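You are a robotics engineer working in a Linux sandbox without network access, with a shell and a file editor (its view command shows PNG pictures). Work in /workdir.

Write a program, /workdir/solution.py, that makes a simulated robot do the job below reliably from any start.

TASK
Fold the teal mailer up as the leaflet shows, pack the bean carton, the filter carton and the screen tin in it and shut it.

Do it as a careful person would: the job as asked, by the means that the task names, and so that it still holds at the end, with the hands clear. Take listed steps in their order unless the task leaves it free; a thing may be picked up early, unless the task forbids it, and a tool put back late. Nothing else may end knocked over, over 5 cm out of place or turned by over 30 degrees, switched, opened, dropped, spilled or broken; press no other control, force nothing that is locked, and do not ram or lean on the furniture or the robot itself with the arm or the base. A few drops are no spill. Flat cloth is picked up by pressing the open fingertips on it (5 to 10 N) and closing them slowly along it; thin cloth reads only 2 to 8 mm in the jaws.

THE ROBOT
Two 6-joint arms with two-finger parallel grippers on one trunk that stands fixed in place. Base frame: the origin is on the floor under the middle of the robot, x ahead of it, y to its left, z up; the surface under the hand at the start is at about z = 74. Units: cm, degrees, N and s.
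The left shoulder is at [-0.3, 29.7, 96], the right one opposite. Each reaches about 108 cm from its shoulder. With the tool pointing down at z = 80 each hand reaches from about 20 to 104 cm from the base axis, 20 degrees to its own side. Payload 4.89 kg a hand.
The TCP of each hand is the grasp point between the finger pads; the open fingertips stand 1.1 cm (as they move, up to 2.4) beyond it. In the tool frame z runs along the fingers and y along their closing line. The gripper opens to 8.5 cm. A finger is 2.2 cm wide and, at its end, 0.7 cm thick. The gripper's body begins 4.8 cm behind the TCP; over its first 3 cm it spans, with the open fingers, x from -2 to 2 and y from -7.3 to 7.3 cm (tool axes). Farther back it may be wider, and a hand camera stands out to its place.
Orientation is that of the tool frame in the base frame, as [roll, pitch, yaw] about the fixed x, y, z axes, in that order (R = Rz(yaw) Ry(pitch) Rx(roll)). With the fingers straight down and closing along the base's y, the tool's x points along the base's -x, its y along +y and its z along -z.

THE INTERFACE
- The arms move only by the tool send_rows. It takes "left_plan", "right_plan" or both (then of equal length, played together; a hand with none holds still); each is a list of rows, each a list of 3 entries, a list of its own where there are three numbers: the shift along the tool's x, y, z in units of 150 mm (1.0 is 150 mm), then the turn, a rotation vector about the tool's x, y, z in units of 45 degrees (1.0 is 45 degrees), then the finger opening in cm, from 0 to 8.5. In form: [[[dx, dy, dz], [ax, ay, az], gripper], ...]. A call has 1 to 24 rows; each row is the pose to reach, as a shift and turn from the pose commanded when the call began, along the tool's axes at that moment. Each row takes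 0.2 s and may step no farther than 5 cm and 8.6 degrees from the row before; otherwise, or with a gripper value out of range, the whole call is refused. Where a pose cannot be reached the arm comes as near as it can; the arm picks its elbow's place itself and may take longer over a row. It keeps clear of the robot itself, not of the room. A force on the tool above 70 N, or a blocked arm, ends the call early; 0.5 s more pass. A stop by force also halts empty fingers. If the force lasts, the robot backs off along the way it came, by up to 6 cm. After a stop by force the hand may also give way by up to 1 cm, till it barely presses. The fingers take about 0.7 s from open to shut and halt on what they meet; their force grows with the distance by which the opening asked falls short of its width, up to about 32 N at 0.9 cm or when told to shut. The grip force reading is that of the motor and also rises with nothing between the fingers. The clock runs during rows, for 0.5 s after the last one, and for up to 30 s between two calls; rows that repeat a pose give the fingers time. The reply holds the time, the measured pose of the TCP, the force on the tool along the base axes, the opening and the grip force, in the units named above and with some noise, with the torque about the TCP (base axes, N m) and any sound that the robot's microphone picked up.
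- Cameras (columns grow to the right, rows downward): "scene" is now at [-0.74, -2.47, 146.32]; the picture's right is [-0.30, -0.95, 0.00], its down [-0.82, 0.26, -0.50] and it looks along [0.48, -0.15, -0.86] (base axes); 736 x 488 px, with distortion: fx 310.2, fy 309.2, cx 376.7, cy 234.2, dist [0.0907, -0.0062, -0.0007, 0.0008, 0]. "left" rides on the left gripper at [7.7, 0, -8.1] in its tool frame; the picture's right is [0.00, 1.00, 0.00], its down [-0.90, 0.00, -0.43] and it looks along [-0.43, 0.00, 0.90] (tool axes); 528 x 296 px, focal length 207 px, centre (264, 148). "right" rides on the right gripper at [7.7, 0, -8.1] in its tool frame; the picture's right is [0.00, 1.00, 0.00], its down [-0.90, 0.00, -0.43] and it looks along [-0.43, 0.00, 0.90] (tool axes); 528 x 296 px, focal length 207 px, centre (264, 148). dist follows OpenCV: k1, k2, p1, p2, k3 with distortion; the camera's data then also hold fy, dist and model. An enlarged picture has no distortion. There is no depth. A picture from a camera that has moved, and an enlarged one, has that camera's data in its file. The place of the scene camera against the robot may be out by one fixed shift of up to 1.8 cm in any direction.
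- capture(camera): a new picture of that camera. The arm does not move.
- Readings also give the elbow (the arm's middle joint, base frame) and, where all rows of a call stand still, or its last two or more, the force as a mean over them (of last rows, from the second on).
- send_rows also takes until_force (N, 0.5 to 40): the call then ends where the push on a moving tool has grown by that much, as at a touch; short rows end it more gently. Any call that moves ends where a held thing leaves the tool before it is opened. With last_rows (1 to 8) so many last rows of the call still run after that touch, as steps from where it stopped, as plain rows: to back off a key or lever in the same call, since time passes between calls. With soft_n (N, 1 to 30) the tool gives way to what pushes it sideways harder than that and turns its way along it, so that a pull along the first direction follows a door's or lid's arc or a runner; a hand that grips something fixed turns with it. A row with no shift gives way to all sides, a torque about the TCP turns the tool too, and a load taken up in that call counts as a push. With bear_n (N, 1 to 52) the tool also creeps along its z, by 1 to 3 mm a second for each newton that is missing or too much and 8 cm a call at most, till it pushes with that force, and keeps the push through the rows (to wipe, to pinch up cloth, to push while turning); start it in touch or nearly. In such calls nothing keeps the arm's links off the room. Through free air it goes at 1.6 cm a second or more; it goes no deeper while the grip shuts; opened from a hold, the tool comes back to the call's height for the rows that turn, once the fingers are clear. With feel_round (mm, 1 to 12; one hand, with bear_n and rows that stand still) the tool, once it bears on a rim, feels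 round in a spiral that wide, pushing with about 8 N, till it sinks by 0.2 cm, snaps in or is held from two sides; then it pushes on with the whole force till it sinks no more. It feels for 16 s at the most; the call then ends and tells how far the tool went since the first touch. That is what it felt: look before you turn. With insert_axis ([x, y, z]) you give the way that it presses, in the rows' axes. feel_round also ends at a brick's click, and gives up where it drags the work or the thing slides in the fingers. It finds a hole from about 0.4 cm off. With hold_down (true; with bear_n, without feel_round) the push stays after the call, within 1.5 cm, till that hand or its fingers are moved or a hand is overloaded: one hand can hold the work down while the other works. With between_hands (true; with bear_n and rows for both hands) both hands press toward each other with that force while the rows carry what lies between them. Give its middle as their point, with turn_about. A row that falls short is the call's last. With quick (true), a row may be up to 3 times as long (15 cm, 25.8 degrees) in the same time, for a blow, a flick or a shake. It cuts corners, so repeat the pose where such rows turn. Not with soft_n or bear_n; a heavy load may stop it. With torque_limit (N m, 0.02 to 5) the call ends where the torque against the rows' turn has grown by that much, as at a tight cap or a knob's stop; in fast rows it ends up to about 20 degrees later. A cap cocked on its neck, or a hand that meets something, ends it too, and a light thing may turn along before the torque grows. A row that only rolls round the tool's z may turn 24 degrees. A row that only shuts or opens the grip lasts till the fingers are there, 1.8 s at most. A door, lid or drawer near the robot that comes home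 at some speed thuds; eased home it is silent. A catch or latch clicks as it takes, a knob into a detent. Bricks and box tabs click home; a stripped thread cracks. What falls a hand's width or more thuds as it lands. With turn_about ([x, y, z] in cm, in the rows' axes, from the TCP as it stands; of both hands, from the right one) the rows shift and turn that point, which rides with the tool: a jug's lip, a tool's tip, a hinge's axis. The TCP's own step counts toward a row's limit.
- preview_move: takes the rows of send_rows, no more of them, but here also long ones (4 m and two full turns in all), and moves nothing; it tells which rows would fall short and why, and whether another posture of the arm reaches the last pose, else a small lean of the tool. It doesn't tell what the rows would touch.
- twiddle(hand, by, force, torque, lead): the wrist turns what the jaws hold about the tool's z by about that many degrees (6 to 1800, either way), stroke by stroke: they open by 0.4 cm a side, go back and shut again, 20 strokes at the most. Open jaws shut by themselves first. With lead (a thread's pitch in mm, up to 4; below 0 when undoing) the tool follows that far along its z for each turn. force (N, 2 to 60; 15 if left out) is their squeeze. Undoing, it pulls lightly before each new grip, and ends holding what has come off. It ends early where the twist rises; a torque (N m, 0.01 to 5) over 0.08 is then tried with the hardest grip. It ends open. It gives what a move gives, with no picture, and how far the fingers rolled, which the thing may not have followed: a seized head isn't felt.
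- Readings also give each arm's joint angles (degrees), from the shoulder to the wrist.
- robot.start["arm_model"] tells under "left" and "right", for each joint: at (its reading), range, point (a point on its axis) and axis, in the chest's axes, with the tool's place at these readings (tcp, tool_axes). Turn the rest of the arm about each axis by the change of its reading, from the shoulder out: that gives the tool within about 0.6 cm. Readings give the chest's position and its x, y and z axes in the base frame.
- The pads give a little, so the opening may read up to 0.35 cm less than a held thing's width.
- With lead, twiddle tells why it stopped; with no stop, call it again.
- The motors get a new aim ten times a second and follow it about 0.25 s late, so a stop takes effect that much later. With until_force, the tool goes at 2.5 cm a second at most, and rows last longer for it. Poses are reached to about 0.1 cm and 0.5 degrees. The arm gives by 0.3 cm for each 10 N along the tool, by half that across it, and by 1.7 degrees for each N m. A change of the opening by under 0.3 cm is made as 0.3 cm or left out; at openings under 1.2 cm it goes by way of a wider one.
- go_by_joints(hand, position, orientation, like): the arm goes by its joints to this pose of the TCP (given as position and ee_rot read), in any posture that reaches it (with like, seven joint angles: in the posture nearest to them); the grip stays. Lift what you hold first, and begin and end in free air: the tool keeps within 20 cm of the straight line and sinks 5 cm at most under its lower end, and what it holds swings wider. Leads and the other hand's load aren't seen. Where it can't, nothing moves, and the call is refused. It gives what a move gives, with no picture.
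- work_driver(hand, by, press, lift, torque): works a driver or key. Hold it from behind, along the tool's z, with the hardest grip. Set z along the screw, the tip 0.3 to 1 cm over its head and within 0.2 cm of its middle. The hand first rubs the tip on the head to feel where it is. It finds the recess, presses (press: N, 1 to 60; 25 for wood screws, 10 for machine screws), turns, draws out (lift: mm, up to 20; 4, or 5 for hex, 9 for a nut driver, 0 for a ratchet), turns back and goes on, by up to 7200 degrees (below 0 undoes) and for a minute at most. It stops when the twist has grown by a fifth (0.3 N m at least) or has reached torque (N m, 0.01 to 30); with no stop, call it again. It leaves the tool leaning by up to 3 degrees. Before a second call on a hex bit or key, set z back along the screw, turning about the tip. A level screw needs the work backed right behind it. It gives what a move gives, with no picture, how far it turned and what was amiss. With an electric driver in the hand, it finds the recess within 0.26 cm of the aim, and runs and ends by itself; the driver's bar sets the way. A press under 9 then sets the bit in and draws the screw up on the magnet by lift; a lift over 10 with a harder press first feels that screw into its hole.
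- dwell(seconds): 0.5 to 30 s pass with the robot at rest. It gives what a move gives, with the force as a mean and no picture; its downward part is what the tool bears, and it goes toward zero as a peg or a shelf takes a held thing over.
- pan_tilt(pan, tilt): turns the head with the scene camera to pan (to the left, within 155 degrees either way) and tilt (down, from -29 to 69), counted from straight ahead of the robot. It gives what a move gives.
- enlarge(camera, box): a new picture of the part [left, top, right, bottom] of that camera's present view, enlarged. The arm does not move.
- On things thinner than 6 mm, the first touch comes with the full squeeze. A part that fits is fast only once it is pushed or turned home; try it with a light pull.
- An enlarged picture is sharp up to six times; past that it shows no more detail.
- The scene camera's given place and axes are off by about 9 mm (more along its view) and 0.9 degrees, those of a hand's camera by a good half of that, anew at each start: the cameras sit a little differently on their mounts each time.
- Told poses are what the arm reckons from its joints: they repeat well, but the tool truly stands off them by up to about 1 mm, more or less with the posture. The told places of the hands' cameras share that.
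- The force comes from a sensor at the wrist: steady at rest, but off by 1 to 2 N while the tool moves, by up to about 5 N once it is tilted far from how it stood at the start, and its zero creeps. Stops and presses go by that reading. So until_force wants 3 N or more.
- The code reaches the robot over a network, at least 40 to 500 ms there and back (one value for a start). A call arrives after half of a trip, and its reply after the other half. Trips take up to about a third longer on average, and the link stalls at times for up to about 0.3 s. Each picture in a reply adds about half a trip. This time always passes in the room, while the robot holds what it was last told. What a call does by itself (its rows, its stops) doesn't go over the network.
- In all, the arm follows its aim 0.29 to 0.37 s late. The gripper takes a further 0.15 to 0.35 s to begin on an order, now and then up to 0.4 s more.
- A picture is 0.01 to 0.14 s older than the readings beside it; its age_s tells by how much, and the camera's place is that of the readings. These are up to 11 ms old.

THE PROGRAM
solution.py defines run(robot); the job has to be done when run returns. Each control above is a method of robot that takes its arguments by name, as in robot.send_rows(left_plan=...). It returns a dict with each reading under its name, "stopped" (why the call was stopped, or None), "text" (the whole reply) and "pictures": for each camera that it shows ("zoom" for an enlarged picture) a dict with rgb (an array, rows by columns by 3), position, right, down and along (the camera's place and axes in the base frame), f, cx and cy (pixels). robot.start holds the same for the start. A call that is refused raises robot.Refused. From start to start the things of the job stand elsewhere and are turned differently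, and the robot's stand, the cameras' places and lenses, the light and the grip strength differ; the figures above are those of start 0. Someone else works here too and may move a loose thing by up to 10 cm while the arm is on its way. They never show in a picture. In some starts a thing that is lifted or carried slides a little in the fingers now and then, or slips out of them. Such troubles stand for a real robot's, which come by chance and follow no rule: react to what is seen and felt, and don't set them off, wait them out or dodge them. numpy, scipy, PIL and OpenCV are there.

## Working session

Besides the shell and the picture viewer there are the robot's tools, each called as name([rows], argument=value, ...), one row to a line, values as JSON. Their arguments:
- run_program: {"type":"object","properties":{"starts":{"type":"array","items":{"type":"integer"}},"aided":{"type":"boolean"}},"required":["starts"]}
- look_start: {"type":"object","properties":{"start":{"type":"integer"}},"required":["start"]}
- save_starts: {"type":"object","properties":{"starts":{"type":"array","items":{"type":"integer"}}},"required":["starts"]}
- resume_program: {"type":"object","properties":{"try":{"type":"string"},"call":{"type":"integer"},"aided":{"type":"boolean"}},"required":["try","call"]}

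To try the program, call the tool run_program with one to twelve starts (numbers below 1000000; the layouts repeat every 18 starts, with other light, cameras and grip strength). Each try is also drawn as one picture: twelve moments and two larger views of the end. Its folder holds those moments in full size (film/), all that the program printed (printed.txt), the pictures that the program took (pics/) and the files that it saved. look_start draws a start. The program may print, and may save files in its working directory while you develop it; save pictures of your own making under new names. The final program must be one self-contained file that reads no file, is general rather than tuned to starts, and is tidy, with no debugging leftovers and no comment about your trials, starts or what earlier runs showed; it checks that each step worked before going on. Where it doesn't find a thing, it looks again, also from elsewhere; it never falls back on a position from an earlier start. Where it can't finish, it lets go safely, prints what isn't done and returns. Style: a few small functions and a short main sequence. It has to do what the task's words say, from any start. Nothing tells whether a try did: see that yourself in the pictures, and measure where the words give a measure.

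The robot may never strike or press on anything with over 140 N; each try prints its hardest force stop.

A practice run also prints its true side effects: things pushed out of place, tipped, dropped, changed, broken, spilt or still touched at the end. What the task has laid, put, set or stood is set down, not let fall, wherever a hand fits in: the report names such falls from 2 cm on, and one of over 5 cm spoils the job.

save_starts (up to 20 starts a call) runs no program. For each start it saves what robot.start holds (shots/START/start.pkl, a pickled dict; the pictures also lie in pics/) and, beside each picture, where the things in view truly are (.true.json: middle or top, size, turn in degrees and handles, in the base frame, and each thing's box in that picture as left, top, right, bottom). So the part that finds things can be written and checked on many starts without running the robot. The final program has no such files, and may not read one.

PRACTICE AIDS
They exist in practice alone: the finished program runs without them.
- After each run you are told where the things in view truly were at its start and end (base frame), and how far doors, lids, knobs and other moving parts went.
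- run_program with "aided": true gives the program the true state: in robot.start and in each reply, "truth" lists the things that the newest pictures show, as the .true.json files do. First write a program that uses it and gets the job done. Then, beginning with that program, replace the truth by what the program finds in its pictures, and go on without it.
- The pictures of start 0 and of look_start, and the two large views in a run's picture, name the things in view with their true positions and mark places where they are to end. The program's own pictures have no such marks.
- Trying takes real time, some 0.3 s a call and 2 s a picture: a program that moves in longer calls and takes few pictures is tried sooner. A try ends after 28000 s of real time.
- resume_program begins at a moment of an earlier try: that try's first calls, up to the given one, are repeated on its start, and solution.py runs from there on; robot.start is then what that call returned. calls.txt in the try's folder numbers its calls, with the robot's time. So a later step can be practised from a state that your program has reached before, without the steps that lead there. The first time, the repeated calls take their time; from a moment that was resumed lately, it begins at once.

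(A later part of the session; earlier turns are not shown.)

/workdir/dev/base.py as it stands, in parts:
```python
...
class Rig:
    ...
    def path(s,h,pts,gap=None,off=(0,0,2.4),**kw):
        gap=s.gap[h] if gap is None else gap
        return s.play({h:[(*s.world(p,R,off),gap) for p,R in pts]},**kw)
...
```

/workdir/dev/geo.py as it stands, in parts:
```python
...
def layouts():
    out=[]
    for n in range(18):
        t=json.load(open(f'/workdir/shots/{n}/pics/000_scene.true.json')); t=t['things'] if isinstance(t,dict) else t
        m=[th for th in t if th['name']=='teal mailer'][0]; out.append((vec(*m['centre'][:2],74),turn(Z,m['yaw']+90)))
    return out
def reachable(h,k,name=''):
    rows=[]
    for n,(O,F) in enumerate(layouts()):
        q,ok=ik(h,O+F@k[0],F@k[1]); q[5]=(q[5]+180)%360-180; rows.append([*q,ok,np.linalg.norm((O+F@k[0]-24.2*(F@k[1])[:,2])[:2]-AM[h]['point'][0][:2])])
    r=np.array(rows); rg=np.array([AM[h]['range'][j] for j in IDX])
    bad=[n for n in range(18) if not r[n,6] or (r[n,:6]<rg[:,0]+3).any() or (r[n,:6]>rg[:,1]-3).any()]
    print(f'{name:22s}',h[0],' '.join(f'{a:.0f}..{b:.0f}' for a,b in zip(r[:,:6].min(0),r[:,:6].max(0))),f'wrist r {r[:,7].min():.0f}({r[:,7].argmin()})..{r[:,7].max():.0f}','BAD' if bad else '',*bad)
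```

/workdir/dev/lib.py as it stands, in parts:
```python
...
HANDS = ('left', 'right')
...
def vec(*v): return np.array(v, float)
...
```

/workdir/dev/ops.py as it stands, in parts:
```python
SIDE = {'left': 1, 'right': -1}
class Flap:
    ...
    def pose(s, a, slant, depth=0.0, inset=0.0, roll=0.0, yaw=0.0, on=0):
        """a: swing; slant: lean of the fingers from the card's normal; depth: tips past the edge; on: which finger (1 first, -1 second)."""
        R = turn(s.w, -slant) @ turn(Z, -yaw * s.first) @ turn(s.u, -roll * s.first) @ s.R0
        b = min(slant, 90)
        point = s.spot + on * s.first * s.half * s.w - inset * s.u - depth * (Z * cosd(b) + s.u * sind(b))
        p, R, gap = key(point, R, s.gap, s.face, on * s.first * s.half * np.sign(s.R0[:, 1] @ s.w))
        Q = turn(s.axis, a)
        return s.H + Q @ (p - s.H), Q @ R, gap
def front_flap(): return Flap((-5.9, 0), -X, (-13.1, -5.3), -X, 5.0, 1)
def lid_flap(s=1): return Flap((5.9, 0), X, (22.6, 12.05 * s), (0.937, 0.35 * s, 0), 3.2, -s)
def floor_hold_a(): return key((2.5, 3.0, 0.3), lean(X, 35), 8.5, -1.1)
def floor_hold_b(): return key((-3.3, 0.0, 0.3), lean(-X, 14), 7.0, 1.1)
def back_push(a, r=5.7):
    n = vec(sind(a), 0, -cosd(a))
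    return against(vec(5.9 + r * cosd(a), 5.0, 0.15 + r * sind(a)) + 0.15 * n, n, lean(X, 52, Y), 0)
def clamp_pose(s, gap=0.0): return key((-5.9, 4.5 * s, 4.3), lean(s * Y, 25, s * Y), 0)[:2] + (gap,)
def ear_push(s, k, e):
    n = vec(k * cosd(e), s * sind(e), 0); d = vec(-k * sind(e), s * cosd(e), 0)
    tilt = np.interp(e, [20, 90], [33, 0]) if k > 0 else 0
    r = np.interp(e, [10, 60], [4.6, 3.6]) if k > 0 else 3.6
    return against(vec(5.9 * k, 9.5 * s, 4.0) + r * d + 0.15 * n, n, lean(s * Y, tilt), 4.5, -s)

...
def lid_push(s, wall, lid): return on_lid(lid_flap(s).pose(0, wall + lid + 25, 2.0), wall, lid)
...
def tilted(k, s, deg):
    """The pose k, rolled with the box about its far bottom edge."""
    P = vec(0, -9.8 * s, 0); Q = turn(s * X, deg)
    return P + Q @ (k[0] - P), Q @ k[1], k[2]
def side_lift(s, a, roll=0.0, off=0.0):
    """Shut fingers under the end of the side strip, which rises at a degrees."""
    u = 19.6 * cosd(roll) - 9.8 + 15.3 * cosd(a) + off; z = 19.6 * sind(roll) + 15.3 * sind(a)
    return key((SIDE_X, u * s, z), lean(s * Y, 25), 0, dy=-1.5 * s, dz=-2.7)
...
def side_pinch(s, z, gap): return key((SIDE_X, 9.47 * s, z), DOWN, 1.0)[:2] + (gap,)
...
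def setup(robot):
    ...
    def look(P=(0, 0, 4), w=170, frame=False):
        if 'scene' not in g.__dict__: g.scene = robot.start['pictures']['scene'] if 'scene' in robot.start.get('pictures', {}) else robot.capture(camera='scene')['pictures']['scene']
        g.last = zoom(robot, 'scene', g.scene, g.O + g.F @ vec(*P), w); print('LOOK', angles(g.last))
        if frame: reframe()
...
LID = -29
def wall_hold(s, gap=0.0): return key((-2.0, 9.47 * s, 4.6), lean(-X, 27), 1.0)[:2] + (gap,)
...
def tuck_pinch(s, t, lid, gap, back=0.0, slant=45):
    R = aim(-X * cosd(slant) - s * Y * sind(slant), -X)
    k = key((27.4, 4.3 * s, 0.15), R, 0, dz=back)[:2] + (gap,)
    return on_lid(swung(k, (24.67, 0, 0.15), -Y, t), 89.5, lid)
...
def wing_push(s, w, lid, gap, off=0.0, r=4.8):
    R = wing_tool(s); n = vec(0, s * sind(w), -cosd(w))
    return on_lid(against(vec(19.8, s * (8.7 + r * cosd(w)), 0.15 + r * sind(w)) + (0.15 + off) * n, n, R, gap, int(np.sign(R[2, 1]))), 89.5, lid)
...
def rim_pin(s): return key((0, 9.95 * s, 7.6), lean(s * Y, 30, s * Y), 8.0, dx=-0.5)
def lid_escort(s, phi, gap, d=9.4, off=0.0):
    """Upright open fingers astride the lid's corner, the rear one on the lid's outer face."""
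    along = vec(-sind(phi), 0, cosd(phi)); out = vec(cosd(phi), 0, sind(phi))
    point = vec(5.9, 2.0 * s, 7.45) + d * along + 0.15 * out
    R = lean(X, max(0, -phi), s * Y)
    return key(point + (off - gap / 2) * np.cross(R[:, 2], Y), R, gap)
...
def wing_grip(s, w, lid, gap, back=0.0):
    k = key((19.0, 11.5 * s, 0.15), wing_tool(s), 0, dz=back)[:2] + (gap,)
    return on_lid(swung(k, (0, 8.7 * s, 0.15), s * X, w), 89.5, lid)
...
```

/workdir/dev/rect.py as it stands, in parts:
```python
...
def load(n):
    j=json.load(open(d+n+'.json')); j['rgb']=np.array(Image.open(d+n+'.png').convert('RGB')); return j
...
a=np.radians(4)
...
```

View /workdir/runs/034_start14/film.png

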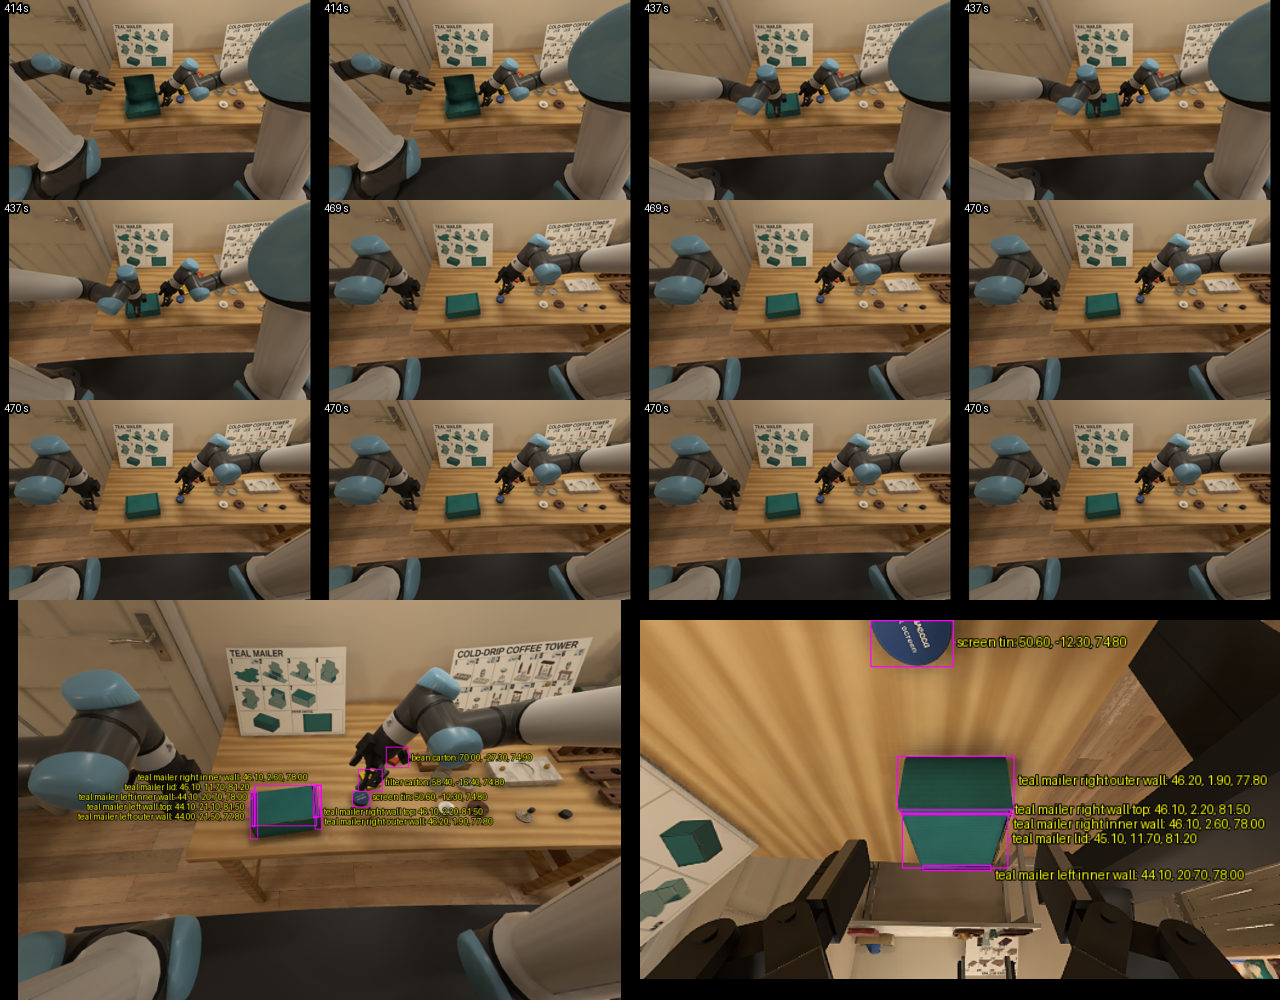

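```bash
cd /workdir; cat dev/rect.py; cat > /tmp/t5.py <<'EOF'
import sys; sys.path.insert(0,'/workdir/dev')
from geo import *
for h in HANDS: print(h,[AM[h]['range'][j] for j in IDX], np.round([AM[h]['point'][j] for j in IDX],1).tolist(), np.round(AM[h]['tcp'],1))
for n,(O,F) in enumerate(layouts()):
    T={}
    for c in ('scene','left','right'):
        t=json.load(open(f'shots/{n}/pics/000_{c}.true.json'))['things']; T.update({th['name']:th for th in t})
    yaw=np.degrees(np.arctan2(F[1,0],F[0,0]))
    s=f'{n:2d} ({O[0]:.0f},{O[1]:.0f},{yaw:.0f}) '
    for k in ('bean carton','filter carton','screen tin'):
        if k in T:
            p=F.T@(vec(*T[k]['centre'])-O); s+=f'{k[:4]} ({p[0]:.0f},{p[1]:.0f},{(T[k]["yaw"]-yaw+90)%180-90:.0f}) base({T[k]["centre"][0]:.0f},{T[k]["centre"][1]:.0f}) '
    o=[(F.T@(vec(*v['centre'])-O),k,v) for k,v in T.items() if 'mailer' not in k and 'carton' not in k and 'tin' not in k and 'centre' in v]
    o.sort(key=lambda a:-a[0][1]); s+=' | '+' '.join(f'{k}({p[0]:.0f},{p[1]:.0f},top {v["foot_top_z"][1]-74:.0f})' for p,k,v in o[:2]); print(s)
    s=pickle.load(open(f'shots/{n}/start.pkl','rb')); print('      ',s['left_position'],s['right_position'],s['left_ee_rot'],s['right_ee_rot'])
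EOF
python3 /tmp/t5.py
```

```text
import json,numpy as np,cv2
from PIL import Image
d='runs/004_start8/pics/'
def load(n):
    j=json.load(open(d+n+'.json')); j['rgb']=np.array(Image.open(d+n+'.png').convert('RGB')); return j
S=40
xs=np.arange(-15,33,1/S); ys=np.arange(-27,27,1/S)
X,Y=np.meshgrid(xs,ys,indexing='ij')
a=np.radians(4)
P=np.stack([43.9+X*np.cos(a)-Y*np.sin(a),18.3+X*np.sin(a)+Y*np.cos(a),74.3+0*X],-1)
out=np.zeros(X.shape+(3,),np.uint8)
for n in ['010_left','012_zoom','013_zoom','014_zoom','015_zoom','016_zoom','017_zoom']:
    p=load(n); D=P-np.array(p['position']); z=D@p['along']
    u=(p['cx']+p['f']*(D@p['right'])/z-0.5).astype('f4'); v=(p['cy']+p['f']*(D@p['down'])/z-0.5).astype('f4')
    im=cv2.remap(p['rgb'],u,v,cv2.INTER_CUBIC); H,W=p['rgb'].shape[:2]
    ok=(u>1)&(v>1)&(u<W-2)&(v<H-2); out[ok]=im[ok]
Image.fromarray(out).save('/tmp/rect.png')
f=cv2.GaussianBlur(out.astype('f4'),(0,0),1); m=(f[...,1]-f[...,0]>10).astype('u1')
cs,_=cv2.findContours(m,cv2.RETR_CCOMP,cv2.CHAIN_APPROX_NONE)
for c in cs:
    if cv2.contourArea(c)>300:
        q=cv2.approxPolyDP(c,3.0,True)[:,0]
        print(len(q),' '.join(f'({xs[v]:.2f},{ys[u]:.2f})' for u,v in q))
left [[-170.0, 170.0], [-95.0, 112.0], [2.0, 164.0], [-66.0, 273.0], [-170.0, 170.0], [-175.0, 175.0]] [[6.0, 42.0, 0.0], [-0.3, 29.7, 0.0], [19.6, 34.2, 39.5], [53.0, 16.9, 28.6], [47.2, 5.6, 28.6], [56.0, 1.0, 18.6]] [56.   1.   4.4]
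right [[-170.0, 170.0], [-95.0, 112.0], [2.0, 164.0], [-66.0, 273.0], [-170.0, 170.0], [-175.0, 175.0]] [[6.0, -42.0, 0.0], [11.6, -29.4, 0.0], [1.9, -39.4, 42.2], [35.6, -54.5, 29.1], [40.8, -42.9, 29.1], [49.9, -47.0, 19.1]] [ 49.9 -47.    4.9]
 0 (37,4,-21) bean (8,-33,-70) base(32,-30) filt (16,-26,48) base(42,-26) scre (30,-26,80) base(55,-31)  | brew glass(34,-37,top 9) coffee flask(25,-41,top 8)
       [56.04, 1.07, 100.37] [49.9, -46.95, 100.87] [180.0, 0.0, 180.0] [180.0, -0.1, -179.9]
 1 (46,-4,17) bean (-14,-26,27) base(40,-34) filt (5,-32,-60) base(60,-34) scre (15,-24,49) base(68,-22)  | flask funnel(-12,-37,top 2) coffee flask(-3,-40,top 8)
       [56.05, -0.6, 102.89] [53.52, -40.72, 103.96] [-180.0, 0.0, 180.0] [-179.9, 0.0, -180.0]
 2 (35,19,15) bean (-7,-42,-18) base(39,-24) filt (10,-38,69) base(54,-15) scre (-4,-34,61) base(40,-16)  | coffee flask(-3,-53,top 8) brew glass(6,-56,top 9)
       [58.95, 22.34, 105.58] [55.92, -23.72, 105.23] [-180.0, 0.0, -180.0] [-180.0, 0.1, -180.0]
 3 (54,15,21) bean (-17,-26,36) base(47,-15) filt (1,-34,39) base(67,-16) scre (13,-21,81) base(74,0)  | coffee flask(-10,-43,top 8) brew glass(-1,-47,top 9)
       [57.45, 21.06, 105.76] [67.36, -19.35, 104.06] [-179.9, 0.1, 180.0] [-179.9, 0.0, -179.9]
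 4 (34,27,-25) bean (23,-33,17) base(41,-13) filt (33,-14,-66) base(59,0) scre (23,-22,75) base(46,-2)  | brew glass(38,-44,top 9) glass rack(40,-48,top 3)
       [51.2, 37.45, 108.0] [64.26, -7.34, 97.95] [179.9, 0.1, 179.9] [-180.0, 0.0, -180.0]
 5 (57,9,26) bean (-22,-15,-11) base(44,-14) filt (-17,-29,55) base(54,-24) scre (7,-35,78) base(78,-20)  | flask funnel(-27,-40,top 2) coffee flask(-18,-44,top 8)
       [53.14, 17.99, 105.08] [60.77, -29.13, 105.72] [179.9, -0.1, -179.9] [-180.0, 0.0, -180.0]
 6 (46,12,-13) bean (1,-38,49) base(38,-25) filt (17,-23,-12) base(57,-14) scre (16,-41,54) base(52,-32)  | brew glass(27,-51,top 9) coffee flask(17,-53,top 8)
       [54.38, 13.6, 104.12] [60.05, -29.71, 105.79] [180.0, 0.0, 180.0] [-180.0, 0.0, 180.0]
 7 (38,20,7) bean (-2,-34,79) base(41,-14) filt (9,-32,-61) base(51,-11) scre (15,-18,-30) base(55,5)  | coffee flask(2,-44,top 8) brew glass(11,-45,top 9)
       [64.52, 36.94, 107.23] [55.14, -10.16, 104.93] [-180.0, 0.0, -180.0] [-180.0, 0.0, -180.0]
 8 (44,18,4) bean (-3,-38,79) base(44,-20) filt (28,-25,-63) base(74,-5) scre (15,-32,41) base(61,-13)  | coffee flask(8,-53,top 8) brew glass(18,-53,top 9)
       [61.64, 25.09, 98.26] [72.31, -31.53, 97.18] [-180.0, 0.1, 180.0] [180.0, 0.0, 180.0]
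 9 (37,12,8) bean (8,-34,-19) base(50,-21) filt (5,-43,-24) base(48,-30) scre (-8,-35,18) base(34,-24)  | coffee flask(6,-52,top 8) brew glass(16,-53,top 9)
       [53.78, 15.74, 105.45] [64.02, -32.77, 101.21] [-180.0, 0.0, -179.9] [179.9, 0.0, 180.0]
10 (45,8,18) bean (-15,-28,76) base(39,-23) filt (16,-34,-66) base(71,-19) scre (-9,-40,49) base(49,-32)  | coffee flask(-7,-52,top 8) brew glass(3,-55,top 9)
       [59.31, 8.74, 99.91] [56.48, -32.04, 102.49] [180.0, 0.0, -180.0] [180.0, 0.0, 180.0]
11 (54,26,12) bean (-9,-40,-21) base(54,-15) filt (-13,-25,87) base(46,-1) scre (12,-25,5) base(71,4)  | flask funnel(-15,-53,top 2) coffee flask(-5,-55,top 8)
       [48.87, 35.42, 103.24] [58.61, -17.18, 103.38] [-180.0, 0.0, 180.0] [-180.0, 0.0, 180.0]
12 (52,4,3) bean (-14,-23,79) base(39,-19) filt (15,-34,12) base(69,-29) scre (0,-34,-71) base(54,-30)  | coffee flask(1,-43,top 8) brew glass(11,-43,top 9)
       [62.03, 7.86, 103.13] [58.19, -36.83, 106.25] [180.0, 0.0, -180.0] [-179.9, 0.0, 180.0]
13 (41,26,-16) bean (24,-21,35) base(59,-1) filt (5,-35,-40) base(37,-9) scre (19,-35,-18) base(50,-13)  | brew glass(33,-47,top 9)
       [48.67, 39.42, 98.56] [64.18, -7.78, 99.42] [180.0, 0.0, 180.0] [-180.0, -0.1, 180.0]
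14 (45,12,5) bean (21,-41,-44) base(70,-27) filt (11,-29,13) base(58,-16) scre (0,-33,-70) base(48,-21)  | flask funnel(-5,-50,top 2) coffee flask(5,-51,top 8)
       [63.38, 24.47, 99.53] [57.81, -37.34, 102.6] [-180.0, 0.0, -180.0] [-179.8, 0.2, -179.7]
15 (43,12,-10) bean (-6,-37,-66) base(31,-23) filt (13,-26,20) base(51,-16) scre (-10,-23,-30) base(29,-9)  | brew glass(21,-48,top 9) coffee flask(11,-49,top 8)
       [64.56, 17.07, 105.24] [57.58, -33.59, 104.24] [-180.0, 0.0, -179.9] [-180.0, 0.0, 180.0]
16 (41,27,3) bean (3,-39,-2) base(46,-12) filt (13,-30,84) base(55,-2) scre (16,-41,-37) base(59,-12)  | coffee flask(1,-56,top 8) brew glass(11,-57,top 9)
       [61.15, 38.1, 103.39] [61.84, -7.47, 102.38] [-180.0, 0.0, -179.9] [-180.0, 0.0, 180.0]
17 (43,2,8) bean (-7,-32,40) base(40,-30) filt (13,-21,1) base(58,-17) scre (15,-34,-47) base(62,-29)  | coffee flask(1,-47,top 8) brew glass(11,-48,top 9)
       [65.37, 10.47, 98.8] [58.18, -51.16, 106.06] [180.0, 0.0, -179.9] [-180.0, 0.0, -180.0]
```

```bash
cd /workdir; cat > /tmp/t6.py <<'EOF'
import sys; sys.path.insert(0,'/workdir/dev')
from geo import *
def top(pic,xs,ys,z=74.0):
    Xg,Yg=np.meshgrid(xs,ys,indexing='ij'); d=np.stack([Xg,Yg,0*Xg+z],-1)-np.array(pic['position'])
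    w=d@pic['along']; x=d@pic['right']/w; y=d@pic['down']/w; k=pic.get('dist',[0]*5); r2=x*x+y*y; s=1+k[0]*r2+k[1]*r2*r2
    return cv2.remap(pic['rgb'],(pic['cx']+pic['f']*x*s-.5).astype('f4'),(pic['cy']+pic.get('fy',pic['f'])*y*s-.5).astype('f4'),cv2.INTER_LINEAR)
ims=[]
for n in range(18):
    s=pickle.load(open(f'shots/{n}/start.pkl','rb')); im=top(s['pictures']['scene'],np.arange(110,15,-1/3),np.arange(65,-50,-1/3)).copy()
    for x in range(20,110,10): cv2.line(im,(0,(110-x)*3),(8,(110-x)*3),(255,255,0),1); cv2.putText(im,str(x),(9,(110-x)*3+3),0,0.3,(255,255,0))
    for y in range(-40,70,20): cv2.putText(im,str(y),((65-y)*3-5,280),0,0.3,(255,255,0))
    cv2.putText(im,str(n),(300,20),0,0.7,(255,255,255),2); ims.append(im)
ims+=[0*im]*2
Image.fromarray(np.vstack([np.hstack(ims[i:i+5]) for i in range(0,20,5)])).save('/tmp/top.png')
EOF
python3 /tmp/t6.py
```

```text
(no output)
```

View /tmp/top.png

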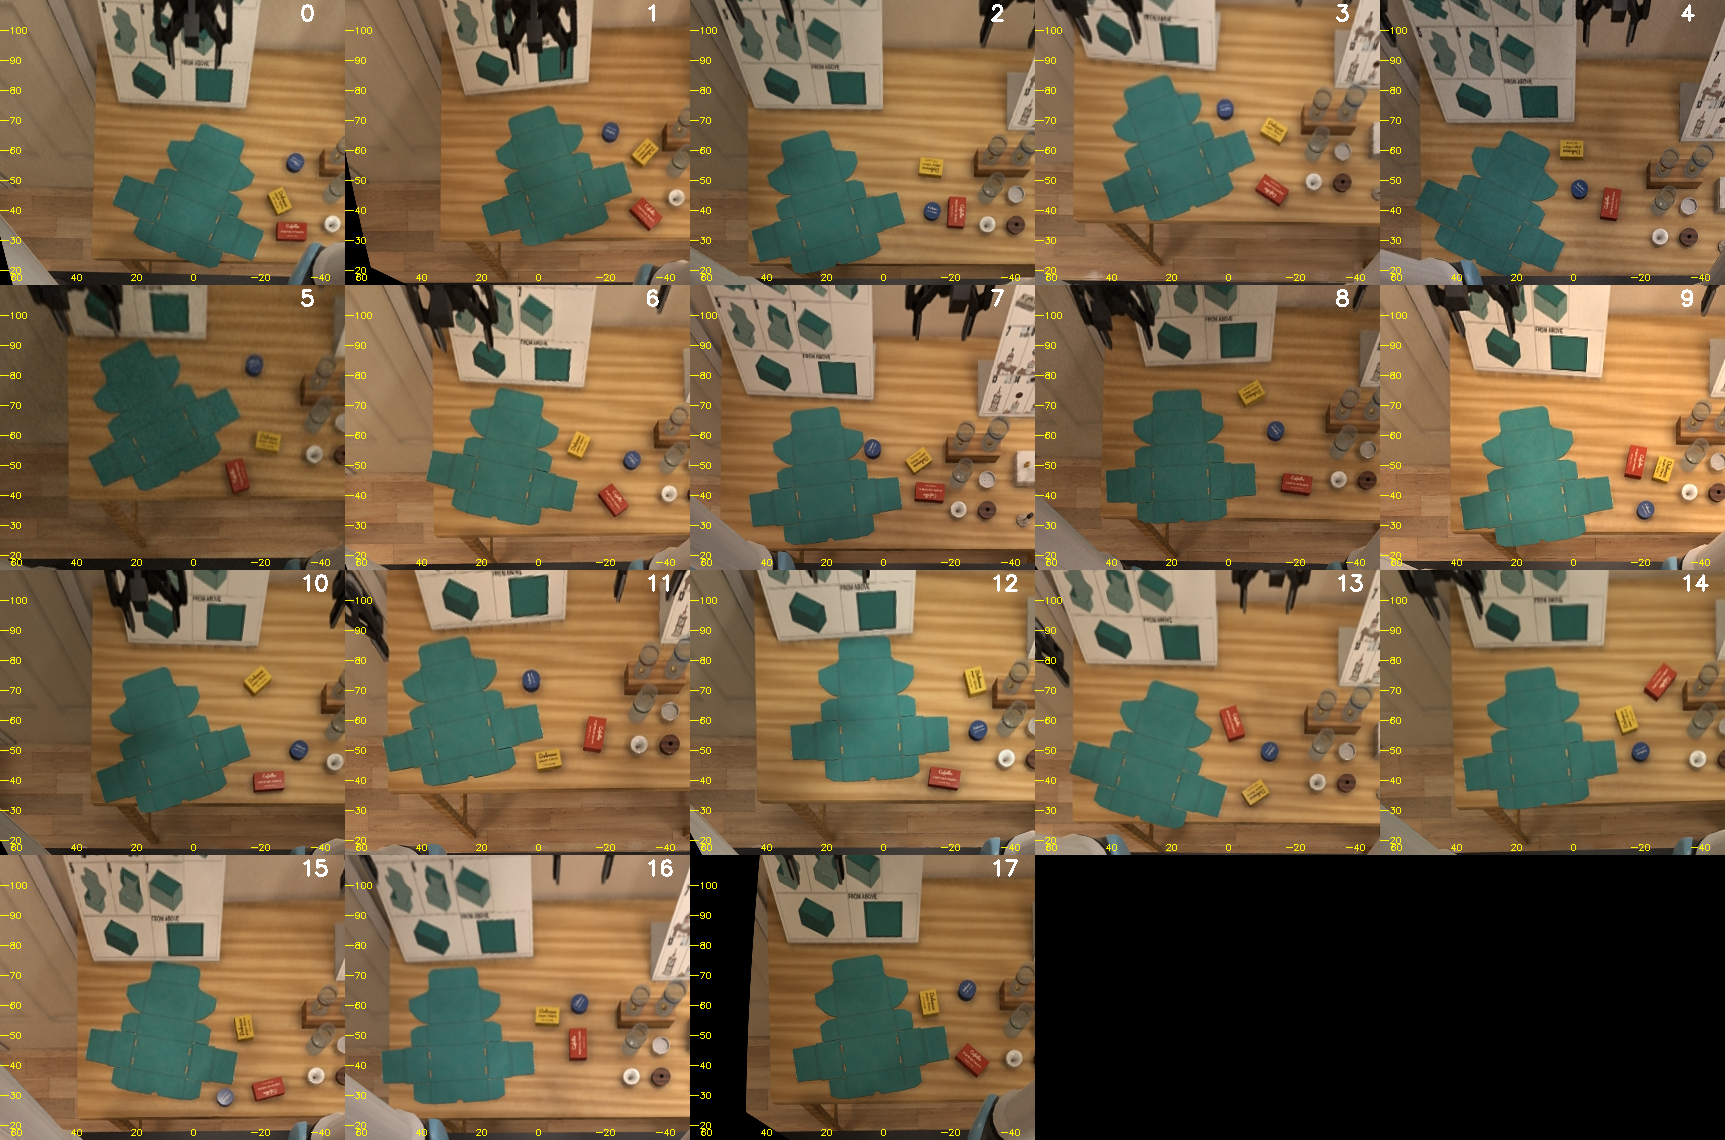

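```bash
cd /workdir; cat > /tmp/t7.py <<'EOF'
import sys; sys.path.insert(0,'/workdir/dev')
from geo import *
exec(open('/workdir/dev/ops.py').read())
f=front_flap(); l=lid_flap()
K=[('left','floorA',floor_hold_a())]+[('right',f'front{a}',f.pose(a,a+(20 if a>18 else 0),1.5)) for a in (0,50,90,150)]
K+=[('right','floorB',floor_hold_b())]+[('left',f'lid{a}',l.pose(a,a+(22 if a else 0),1.6)) for a in (0,100)]+[('left',f'back{a}',back_push(a)) for a in (45,150)]
for h in HANDS:
    s=SIDE[h]
    K+=[(h,'clamp',clamp_pose(s)),(h,'clamp_t',tilted(clamp_pose(s),-s,9))]+[(h,f'ear{k},{e}',ear_push(s,k,e)) for k in (1,-1) for e in (-26,155)]
    K+=[(h,'lift',side_lift(s,9,9,2.5)),(h,'lift65',side_lift(s,65)),(h,'pinch',side_pinch(s,3,0)),(h,'prop',lid_push(s,64,-38)),(h,'hold',wall_hold(s))]
    K+=[(h,f'tuck{t}',tuck_pinch(s,t,LID-t/7,0)) for t in (0,60,120)]+[(h,f'wgrip{t}',wing_grip(s,t,LID,0)) for t in (0,50,105)]+[(h,'wpush',wing_push(s,55,LID,7.5,3)),(h,'pin',rim_pin(s))]+[(h,f'esc{p}',lid_escort(s,p,8.5)) for p in (-28,86)]
for h,n,k in K: reachable(h,k,n)
EOF
python3 /tmp/t7.py
```

```text
floorA                 l -3..29 23..46 83..127 95..116 68..100 -15..35 wrist r 46(2)..71 
front0                 r 26..69 20..47 84..141 132..161 90..90 5..94 wrist r 40(1)..72 
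front50                r 28..73 16..45 80..148 122..184 92..110 6..99 wrist r 35(1)..73 
front90                r 27..70 15..43 82..142 123..177 92..110 5..95 wrist r 38(1)..72 
front150               r 25..66 24..48 84..136 129..179 92..110 5..91 wrist r 43(1)..72 
floorB                 r 32..64 29..54 72..128 127..170 92..104 9..89 wrist r 47(1)..77 
lid0                   l -12..20 27..49 81..127 130..153 90..90 -5..51 wrist r 49(2)..73 
lid100                 l -22..13 -8..24 95..132 93..113 64..89 -44..18 wrist r 38(2)..62 
back45                 l -7..26 36..67 41..102 56..86 65..102 -100..-69 wrist r 59(2)..84 
back150                l -6..27 28..53 68..117 70..94 62..104 -101..-66 wrist r 50(2)..75 
clamp                  l -31..30 -16..23 131..168 124..175 65..76 -148..-40 wrist r 21(2)..45 BAD 2 7
clamp_t                l -39..26 -35..25 135..171 115..188 56..74 -155..-42 wrist r 19(2)..43 BAD 2 7 9
ear1,-26               l -40..3 6..31 114..154 118..175 57..70 -55..23 wrist r 31(2)..55 
ear1,155               l -13..28 -0..26 113..151 139..150 90..90 -35..45 wrist r 32(2)..56 
ear-1,-26              l -35..34 -34..14 132..167 133..150 90..90 -60..51 wrist r 20(2)..44 BAD 2 7
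ear-1,155              l -17..33 -8..22 121..157 143..150 90..90 -42..50 wrist r 28(2)..51 
lift                   l -81..-7 -28..19 125..166 115..173 65..81 -71..11 wrist r 20(2)..48 BAD 2 9 10
lift65                 l -54..14 -55..6 130..158 87..158 65..79 -65..33 wrist r 19(2)..43 
pinch                  l -17..33 -6..22 121..158 144..153 90..90 -42..50 wrist r 28(2)..51 
prop                   l -18..15 15..43 73..118 92..112 66..87 -13..36 wrist r 51(2)..75 
hold                   l -43..44 -10..25 128..173 166..211 65..113 -66..58 wrist r 20(4)..48 BAD 2 4 7 13 16
tuck0                  l -24..11 3..33 81..122 69..123 38..68 -123..-59 wrist r 44(2)..68 
tuck60                 l -33..13 -20..21 118..153 98..188 41..61 -159..-58 wrist r 28(2)..52 
tuck120                l -45..23 8..92 125..168 91..311 12..84 -158..163 wrist r 17(2)..41 BAD 2 9
wgrip0                 l -43..-2 8..35 93..136 69..144 26..67 -135..-68 wrist r 37(2)..62 
wgrip50                l -43..16 -41..17 130..163 111..192 50..73 -96..9 wrist r 20(2)..45 BAD 2
wgrip105               l -8..41 -12..22 109..158 136..180 86..122 -21..68 wrist r 26(4)..57 
wpush                  l -44..-3 13..39 88..132 67..136 27..67 -135..-76 wrist r 40(2)..65 
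pin                    l -37..17 -24..20 128..163 116..174 60..73 -148..-52 wrist r 23(2)..47 BAD 2
esc-28                 l -3..30 6..37 70..114 80..94 72..97 -104..-53 wrist r 49(2)..73 
esc86                  l -10..42 -26..23 111..159 133..142 90..90 -125..-31 wrist r 24(4)..56 
clamp                  r 11..61 17..43 90..142 134..184 65..88 -97..-3 wrist r 38(0)..69 
clamp_t                r 5..61 17..42 95..148 131..201 56..88 -105..-3 wrist r 34(0)..66 
ear1,-26               r -1..41 22..52 72..153 115..194 57..77 -22..69 wrist r 32(0)..77 
ear1,155               r 19..54 17..52 65..129 117..146 90..90 1..79 wrist r 46(0)..79 
ear-1,-26              r 12..64 8..37 93..141 130..149 90..90 -5..89 wrist r 39(0)..67 
ear-1,155              r 19..59 15..46 77..131 123..146 90..90 1..84 wrist r 45(0)..75 
lift                   r -16..54 -18..39 94..177 122..193 65..85 -36..80 wrist r 17(0)..66 BAD 0
lift65                 r -4..57 -12..32 95..156 118..169 65..87 -23..83 wrist r 27(0)..65 
pinch                  r 19..59 16..46 77..131 124..148 90..90 1..84 wrist r 45(0)..75 
prop                   r 5..30 19..112 -64..116 31..133 62..77 8..70 wrist r 53(0)..97 BAD 3 5 11
hold                   r 20..69 20..43 92..142 130..191 90..117 1..94 wrist r 38(1)..68 
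tuck0                  r 3..31 8..70 15..126 55..171 38..50 -101..-8 wrist r 46(0)..90 BAD 5
tuck60                 r 4..48 9..47 74..143 132..196 42..93 -108..-27 wrist r 35(0)..74 
tuck120                r 0..61 47..60 83..141 216..267 29..129 -100..-68 wrist r 31(0)..64 
wgrip0                 r -10..30 13..64 40..150 56..223 26..46 -117..5 wrist r 33(0)..84 
wgrip50                r -1..56 7..40 91..152 144..199 51..104 -44..46 wrist r 30(0)..67 
wgrip105               r 29..62 15..48 69..124 101..168 107..122 15..102 wrist r 48(1)..77 
wpush                  r -15..25 12..71 27..148 49..223 26..45 -118..1 wrist r 34(0)..87 
pin                    r 3..54 13..43 88..151 123..186 60..85 -106..-10 wrist r 33(0)..70 
esc-28                 r 24..44 20..80 -12..98 40..99 64..87 -85..-25 wrist r 60(0)..97 BAD 3 5 11
esc86                  r 29..63 13..46 72..126 118..140 90..90 -82..-2 wrist r 47(1)..76 
```

```bash
cd /workdir; ls; cat dev/lib.py
```

```text
__pycache__
dev
pics
runs
shots
solution.py
start0
import re
import numpy as np
import cv2
from scipy.spatial.transform import Rotation as Rot
np.set_printoptions(precision=2, suppress=True, linewidth=200)
HANDS = ('left', 'right')
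X, Y, Z = np.eye(3)
def vec(*v): return np.array(v, float)
def unit(v): return np.asarray(v, float) / np.linalg.norm(v)
def sind(a): return np.sin(np.radians(a))
def cosd(a): return np.cos(np.radians(a))
def turn(axis, deg): return Rot.from_rotvec(unit(axis) * deg, degrees=True).as_matrix()
def rot_of(e): return Rot.from_euler('xyz', e, degrees=True).as_matrix()
def aim(along, camera):
    z = unit(along); x = unit(camera - z * (camera @ z))
    return np.column_stack([x, np.cross(z, x), z])
def reach(gap): return np.sqrt(5.75**2 - (gap / 2 - 0.57)**2) - 3.3
def key(point, R, gap, dx=0.0, dy=0.0, dz=0.0):
    """Pose with the spot (dx, dy, dz) from the middle of the fingertips at point."""
    return np.asarray(point, float) - R @ vec(dx, dy, reach(gap) + dz), R, gap
DOWN = aim(-Z, -X)
def lean(way, deg, camera=-X): return aim(-Z * cosd(deg) - unit(way) * sind(deg), camera)
def against(point, normal, R, gap, finger=0):
    """Pose with a fingertip (0: both, shut) touching the plane through point."""
    lo, hi = (-0.8, 1.5) if finger == 0 else (0.4, 1.1)
    ends = [(-0.8, 0), (0.8, 0), (-1.5, -0.7), (1.5, -0.7)] if finger == 0 else [(-0.4, 0), (0.4, 0), (1.1 * finger, -0.7)]
    depth = max(-normal @ R @ vec(x, y, z) for x in (-1.1, 1.1) for y, z in ends)
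    return key(point + depth * normal, R, gap, dy=finger * (gap / 2 + 0.4))

class Rig:
    def __init__(s, robot):
        s.r = robot; s.last = robot.start; s.pose = {}; s.gap = {}
        for h in HANDS:
            s.sync(h); s.gap[h] = float(np.clip(robot.start[h + '_finger_gap'], 0, 8.5)) * (robot.start[h + '_finger_gap'] > 0.5)
        s.O = np.zeros(3); s.F = np.eye(3)
    def frame(s, x, y, yaw, z=74.0): s.O = vec(x, y, z); s.F = turn(Z, yaw)
    def sync(s, h): s.pose[h] = (np.array(s.last[h + '_position'], float), rot_of(s.last[h + '_ee_rot']))
    def force(s, h): return s.F.T @ np.array(s.last[h + '_wrist_force'])
    def now(s, h):
        p, R = s.pose[h]; return s.F.T @ (p - s.O), s.F.T @ R, s.gap[h]
    def tip(s, h, dx=0, dy=0):
        R = rot_of(s.last[h + '_ee_rot'])
        return s.F.T @ (np.array(s.last[h + '_position']) + R @ vec(dx, dy, reach(s.gap[h])) - s.O)
    def rows(s, paths, step, astep):
        """The paths cut into short steps: (index of the key aimed at, {hand: pose in the base frame})."""
        cur = {h: s.pose[h] for h in paths}; out = []
        for k in range(len(next(iter(paths.values())))):
            to = {h: (s.O + s.F @ paths[h][k][0], s.F @ paths[h][k][1]) for h in paths}
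            rv = {h: Rot.from_matrix(cur[h][1].T @ to[h][1]).as_rotvec(degrees=True) for h in paths}
            n = max(1, *(int(np.ceil(max(np.linalg.norm(to[h][0] - cur[h][0]) / step, np.linalg.norm(rv[h]) / astep))) for h in paths))
            for f in np.arange(1, n + 1) / n:
                out.append((k, {h: (cur[h][0] + (to[h][0] - cur[h][0]) * f, cur[h][1] @ Rot.from_rotvec(rv[h] * f, degrees=True).as_matrix(), paths[h][k][2]) for h in paths}))
            cur = to
        return out
    def play(s, paths, step=4.0, astep=7.5, **kw):
        rows = s.rows(paths, step, astep)
        while rows:
            part, rows = rows[:24], rows[24:]
            plans = {}
            for h in paths:
                pa, Ra = s.pose[h]
                plans[h + '_plan'] = [[list(Ra.T @ (q - pa) / 15), list(Rot.from_matrix(Ra.T @ Q).as_rotvec(degrees=True) / 45), float(g)] for q, Q, g in (r[h] for _, r in part)]
            s.last = s.r.send_rows(**plans, **kw)
            for h in paths:
                q, Q, s.gap[h] = part[-1][1][h]; s.pose[h] = (q, Q)
            extra = [l for l in s.last['text'].split('\n') if any(w in l.lower() for w in ('sound', 'click', 'thud', 'short', 'heard', 'reach'))]
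            if extra: print('   TEXT', s.last['time'], extra)
            why = s.last['stopped']
            if why or 'bear_n' in kw:
                if why and 'as much as was asked' not in why: print('   stopped:', s.last['time'], why)
                for h in paths: s.sync(h)
            if why and 'left the tool' in why:
                k = part[min(len(part), int(re.search(r'row (\d+)', why).group(1))) - 1][0]
                return s.play({h: paths[h][k:] for h in paths}, step, astep, **kw)
            if why: break
        for h in paths:
            off = np.linalg.norm(s.pose[h][0] - s.last[h + '_position'])
            if off > 0.3 and np.linalg.norm(s.force(h)) < 2.5: print('   resync', h, s.last['time'], round(off, 2)); s.sync(h)
        return s.last
    def go(s, h, *keys, **kw): return s.play({h: keys}, **kw)
    def shift(s, h, d, gap=None, **kw):
        p, R, g = s.now(h); return s.go(h, (p + np.asarray(d, float), R, g if gap is None else gap), **kw)
    def log(s, tag, h): print(tag, h[0], 't', s.last['time'], 'tip', s.tip(h), 'F', s.force(h), 'gap', s.last[h + '_finger_gap'], '|', angles(s.last))
def proj(pic, P):
    d = np.array(P, float) - np.array(pic['position'])
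    x, y = d @ pic['right'] / (d @ pic['along']), d @ pic['down'] / (d @ pic['along'])
    k = pic.get('dist', [0] * 5); r2 = x * x + y * y; s = 1 + k[0] * r2 + k[1] * r2 * r2
    return np.array([pic['cx'] + pic['f'] * x * s, pic['cy'] + pic.get('fy', pic['f']) * y * s])
def zoom(robot, cam, pic, P, w):
    u = proj(pic, P); H, W = pic['rgb'].shape[:2]; h = w * H / W
    u = np.clip(u, [w / 2, h / 2], [W - w / 2, H - h / 2])
    return robot.enlarge(camera=cam, box=[int(u[0] - w / 2), int(u[1] - h / 2), int(u[0] + w / 2), int(u[1] + h / 2)])
def things(r):
    t = r.get('truth', []); t = t['things'] if isinstance(t, dict) else t
    return {th['name']: th for th in t}
def angles(r):
    t = things(r); m = t.get('teal mailer', {})
    return ' '.join(f"{''.join(w[0] for w in n.split()[2:])}={th['now']:.0f}" for n, th in sorted(t.items()) if 'now' in th and 'mailer' in n and abs(th['now']) > 0.5) + f" @{m.get('centre')} {m.get('yaw')} {m.get('tilt')}"
```

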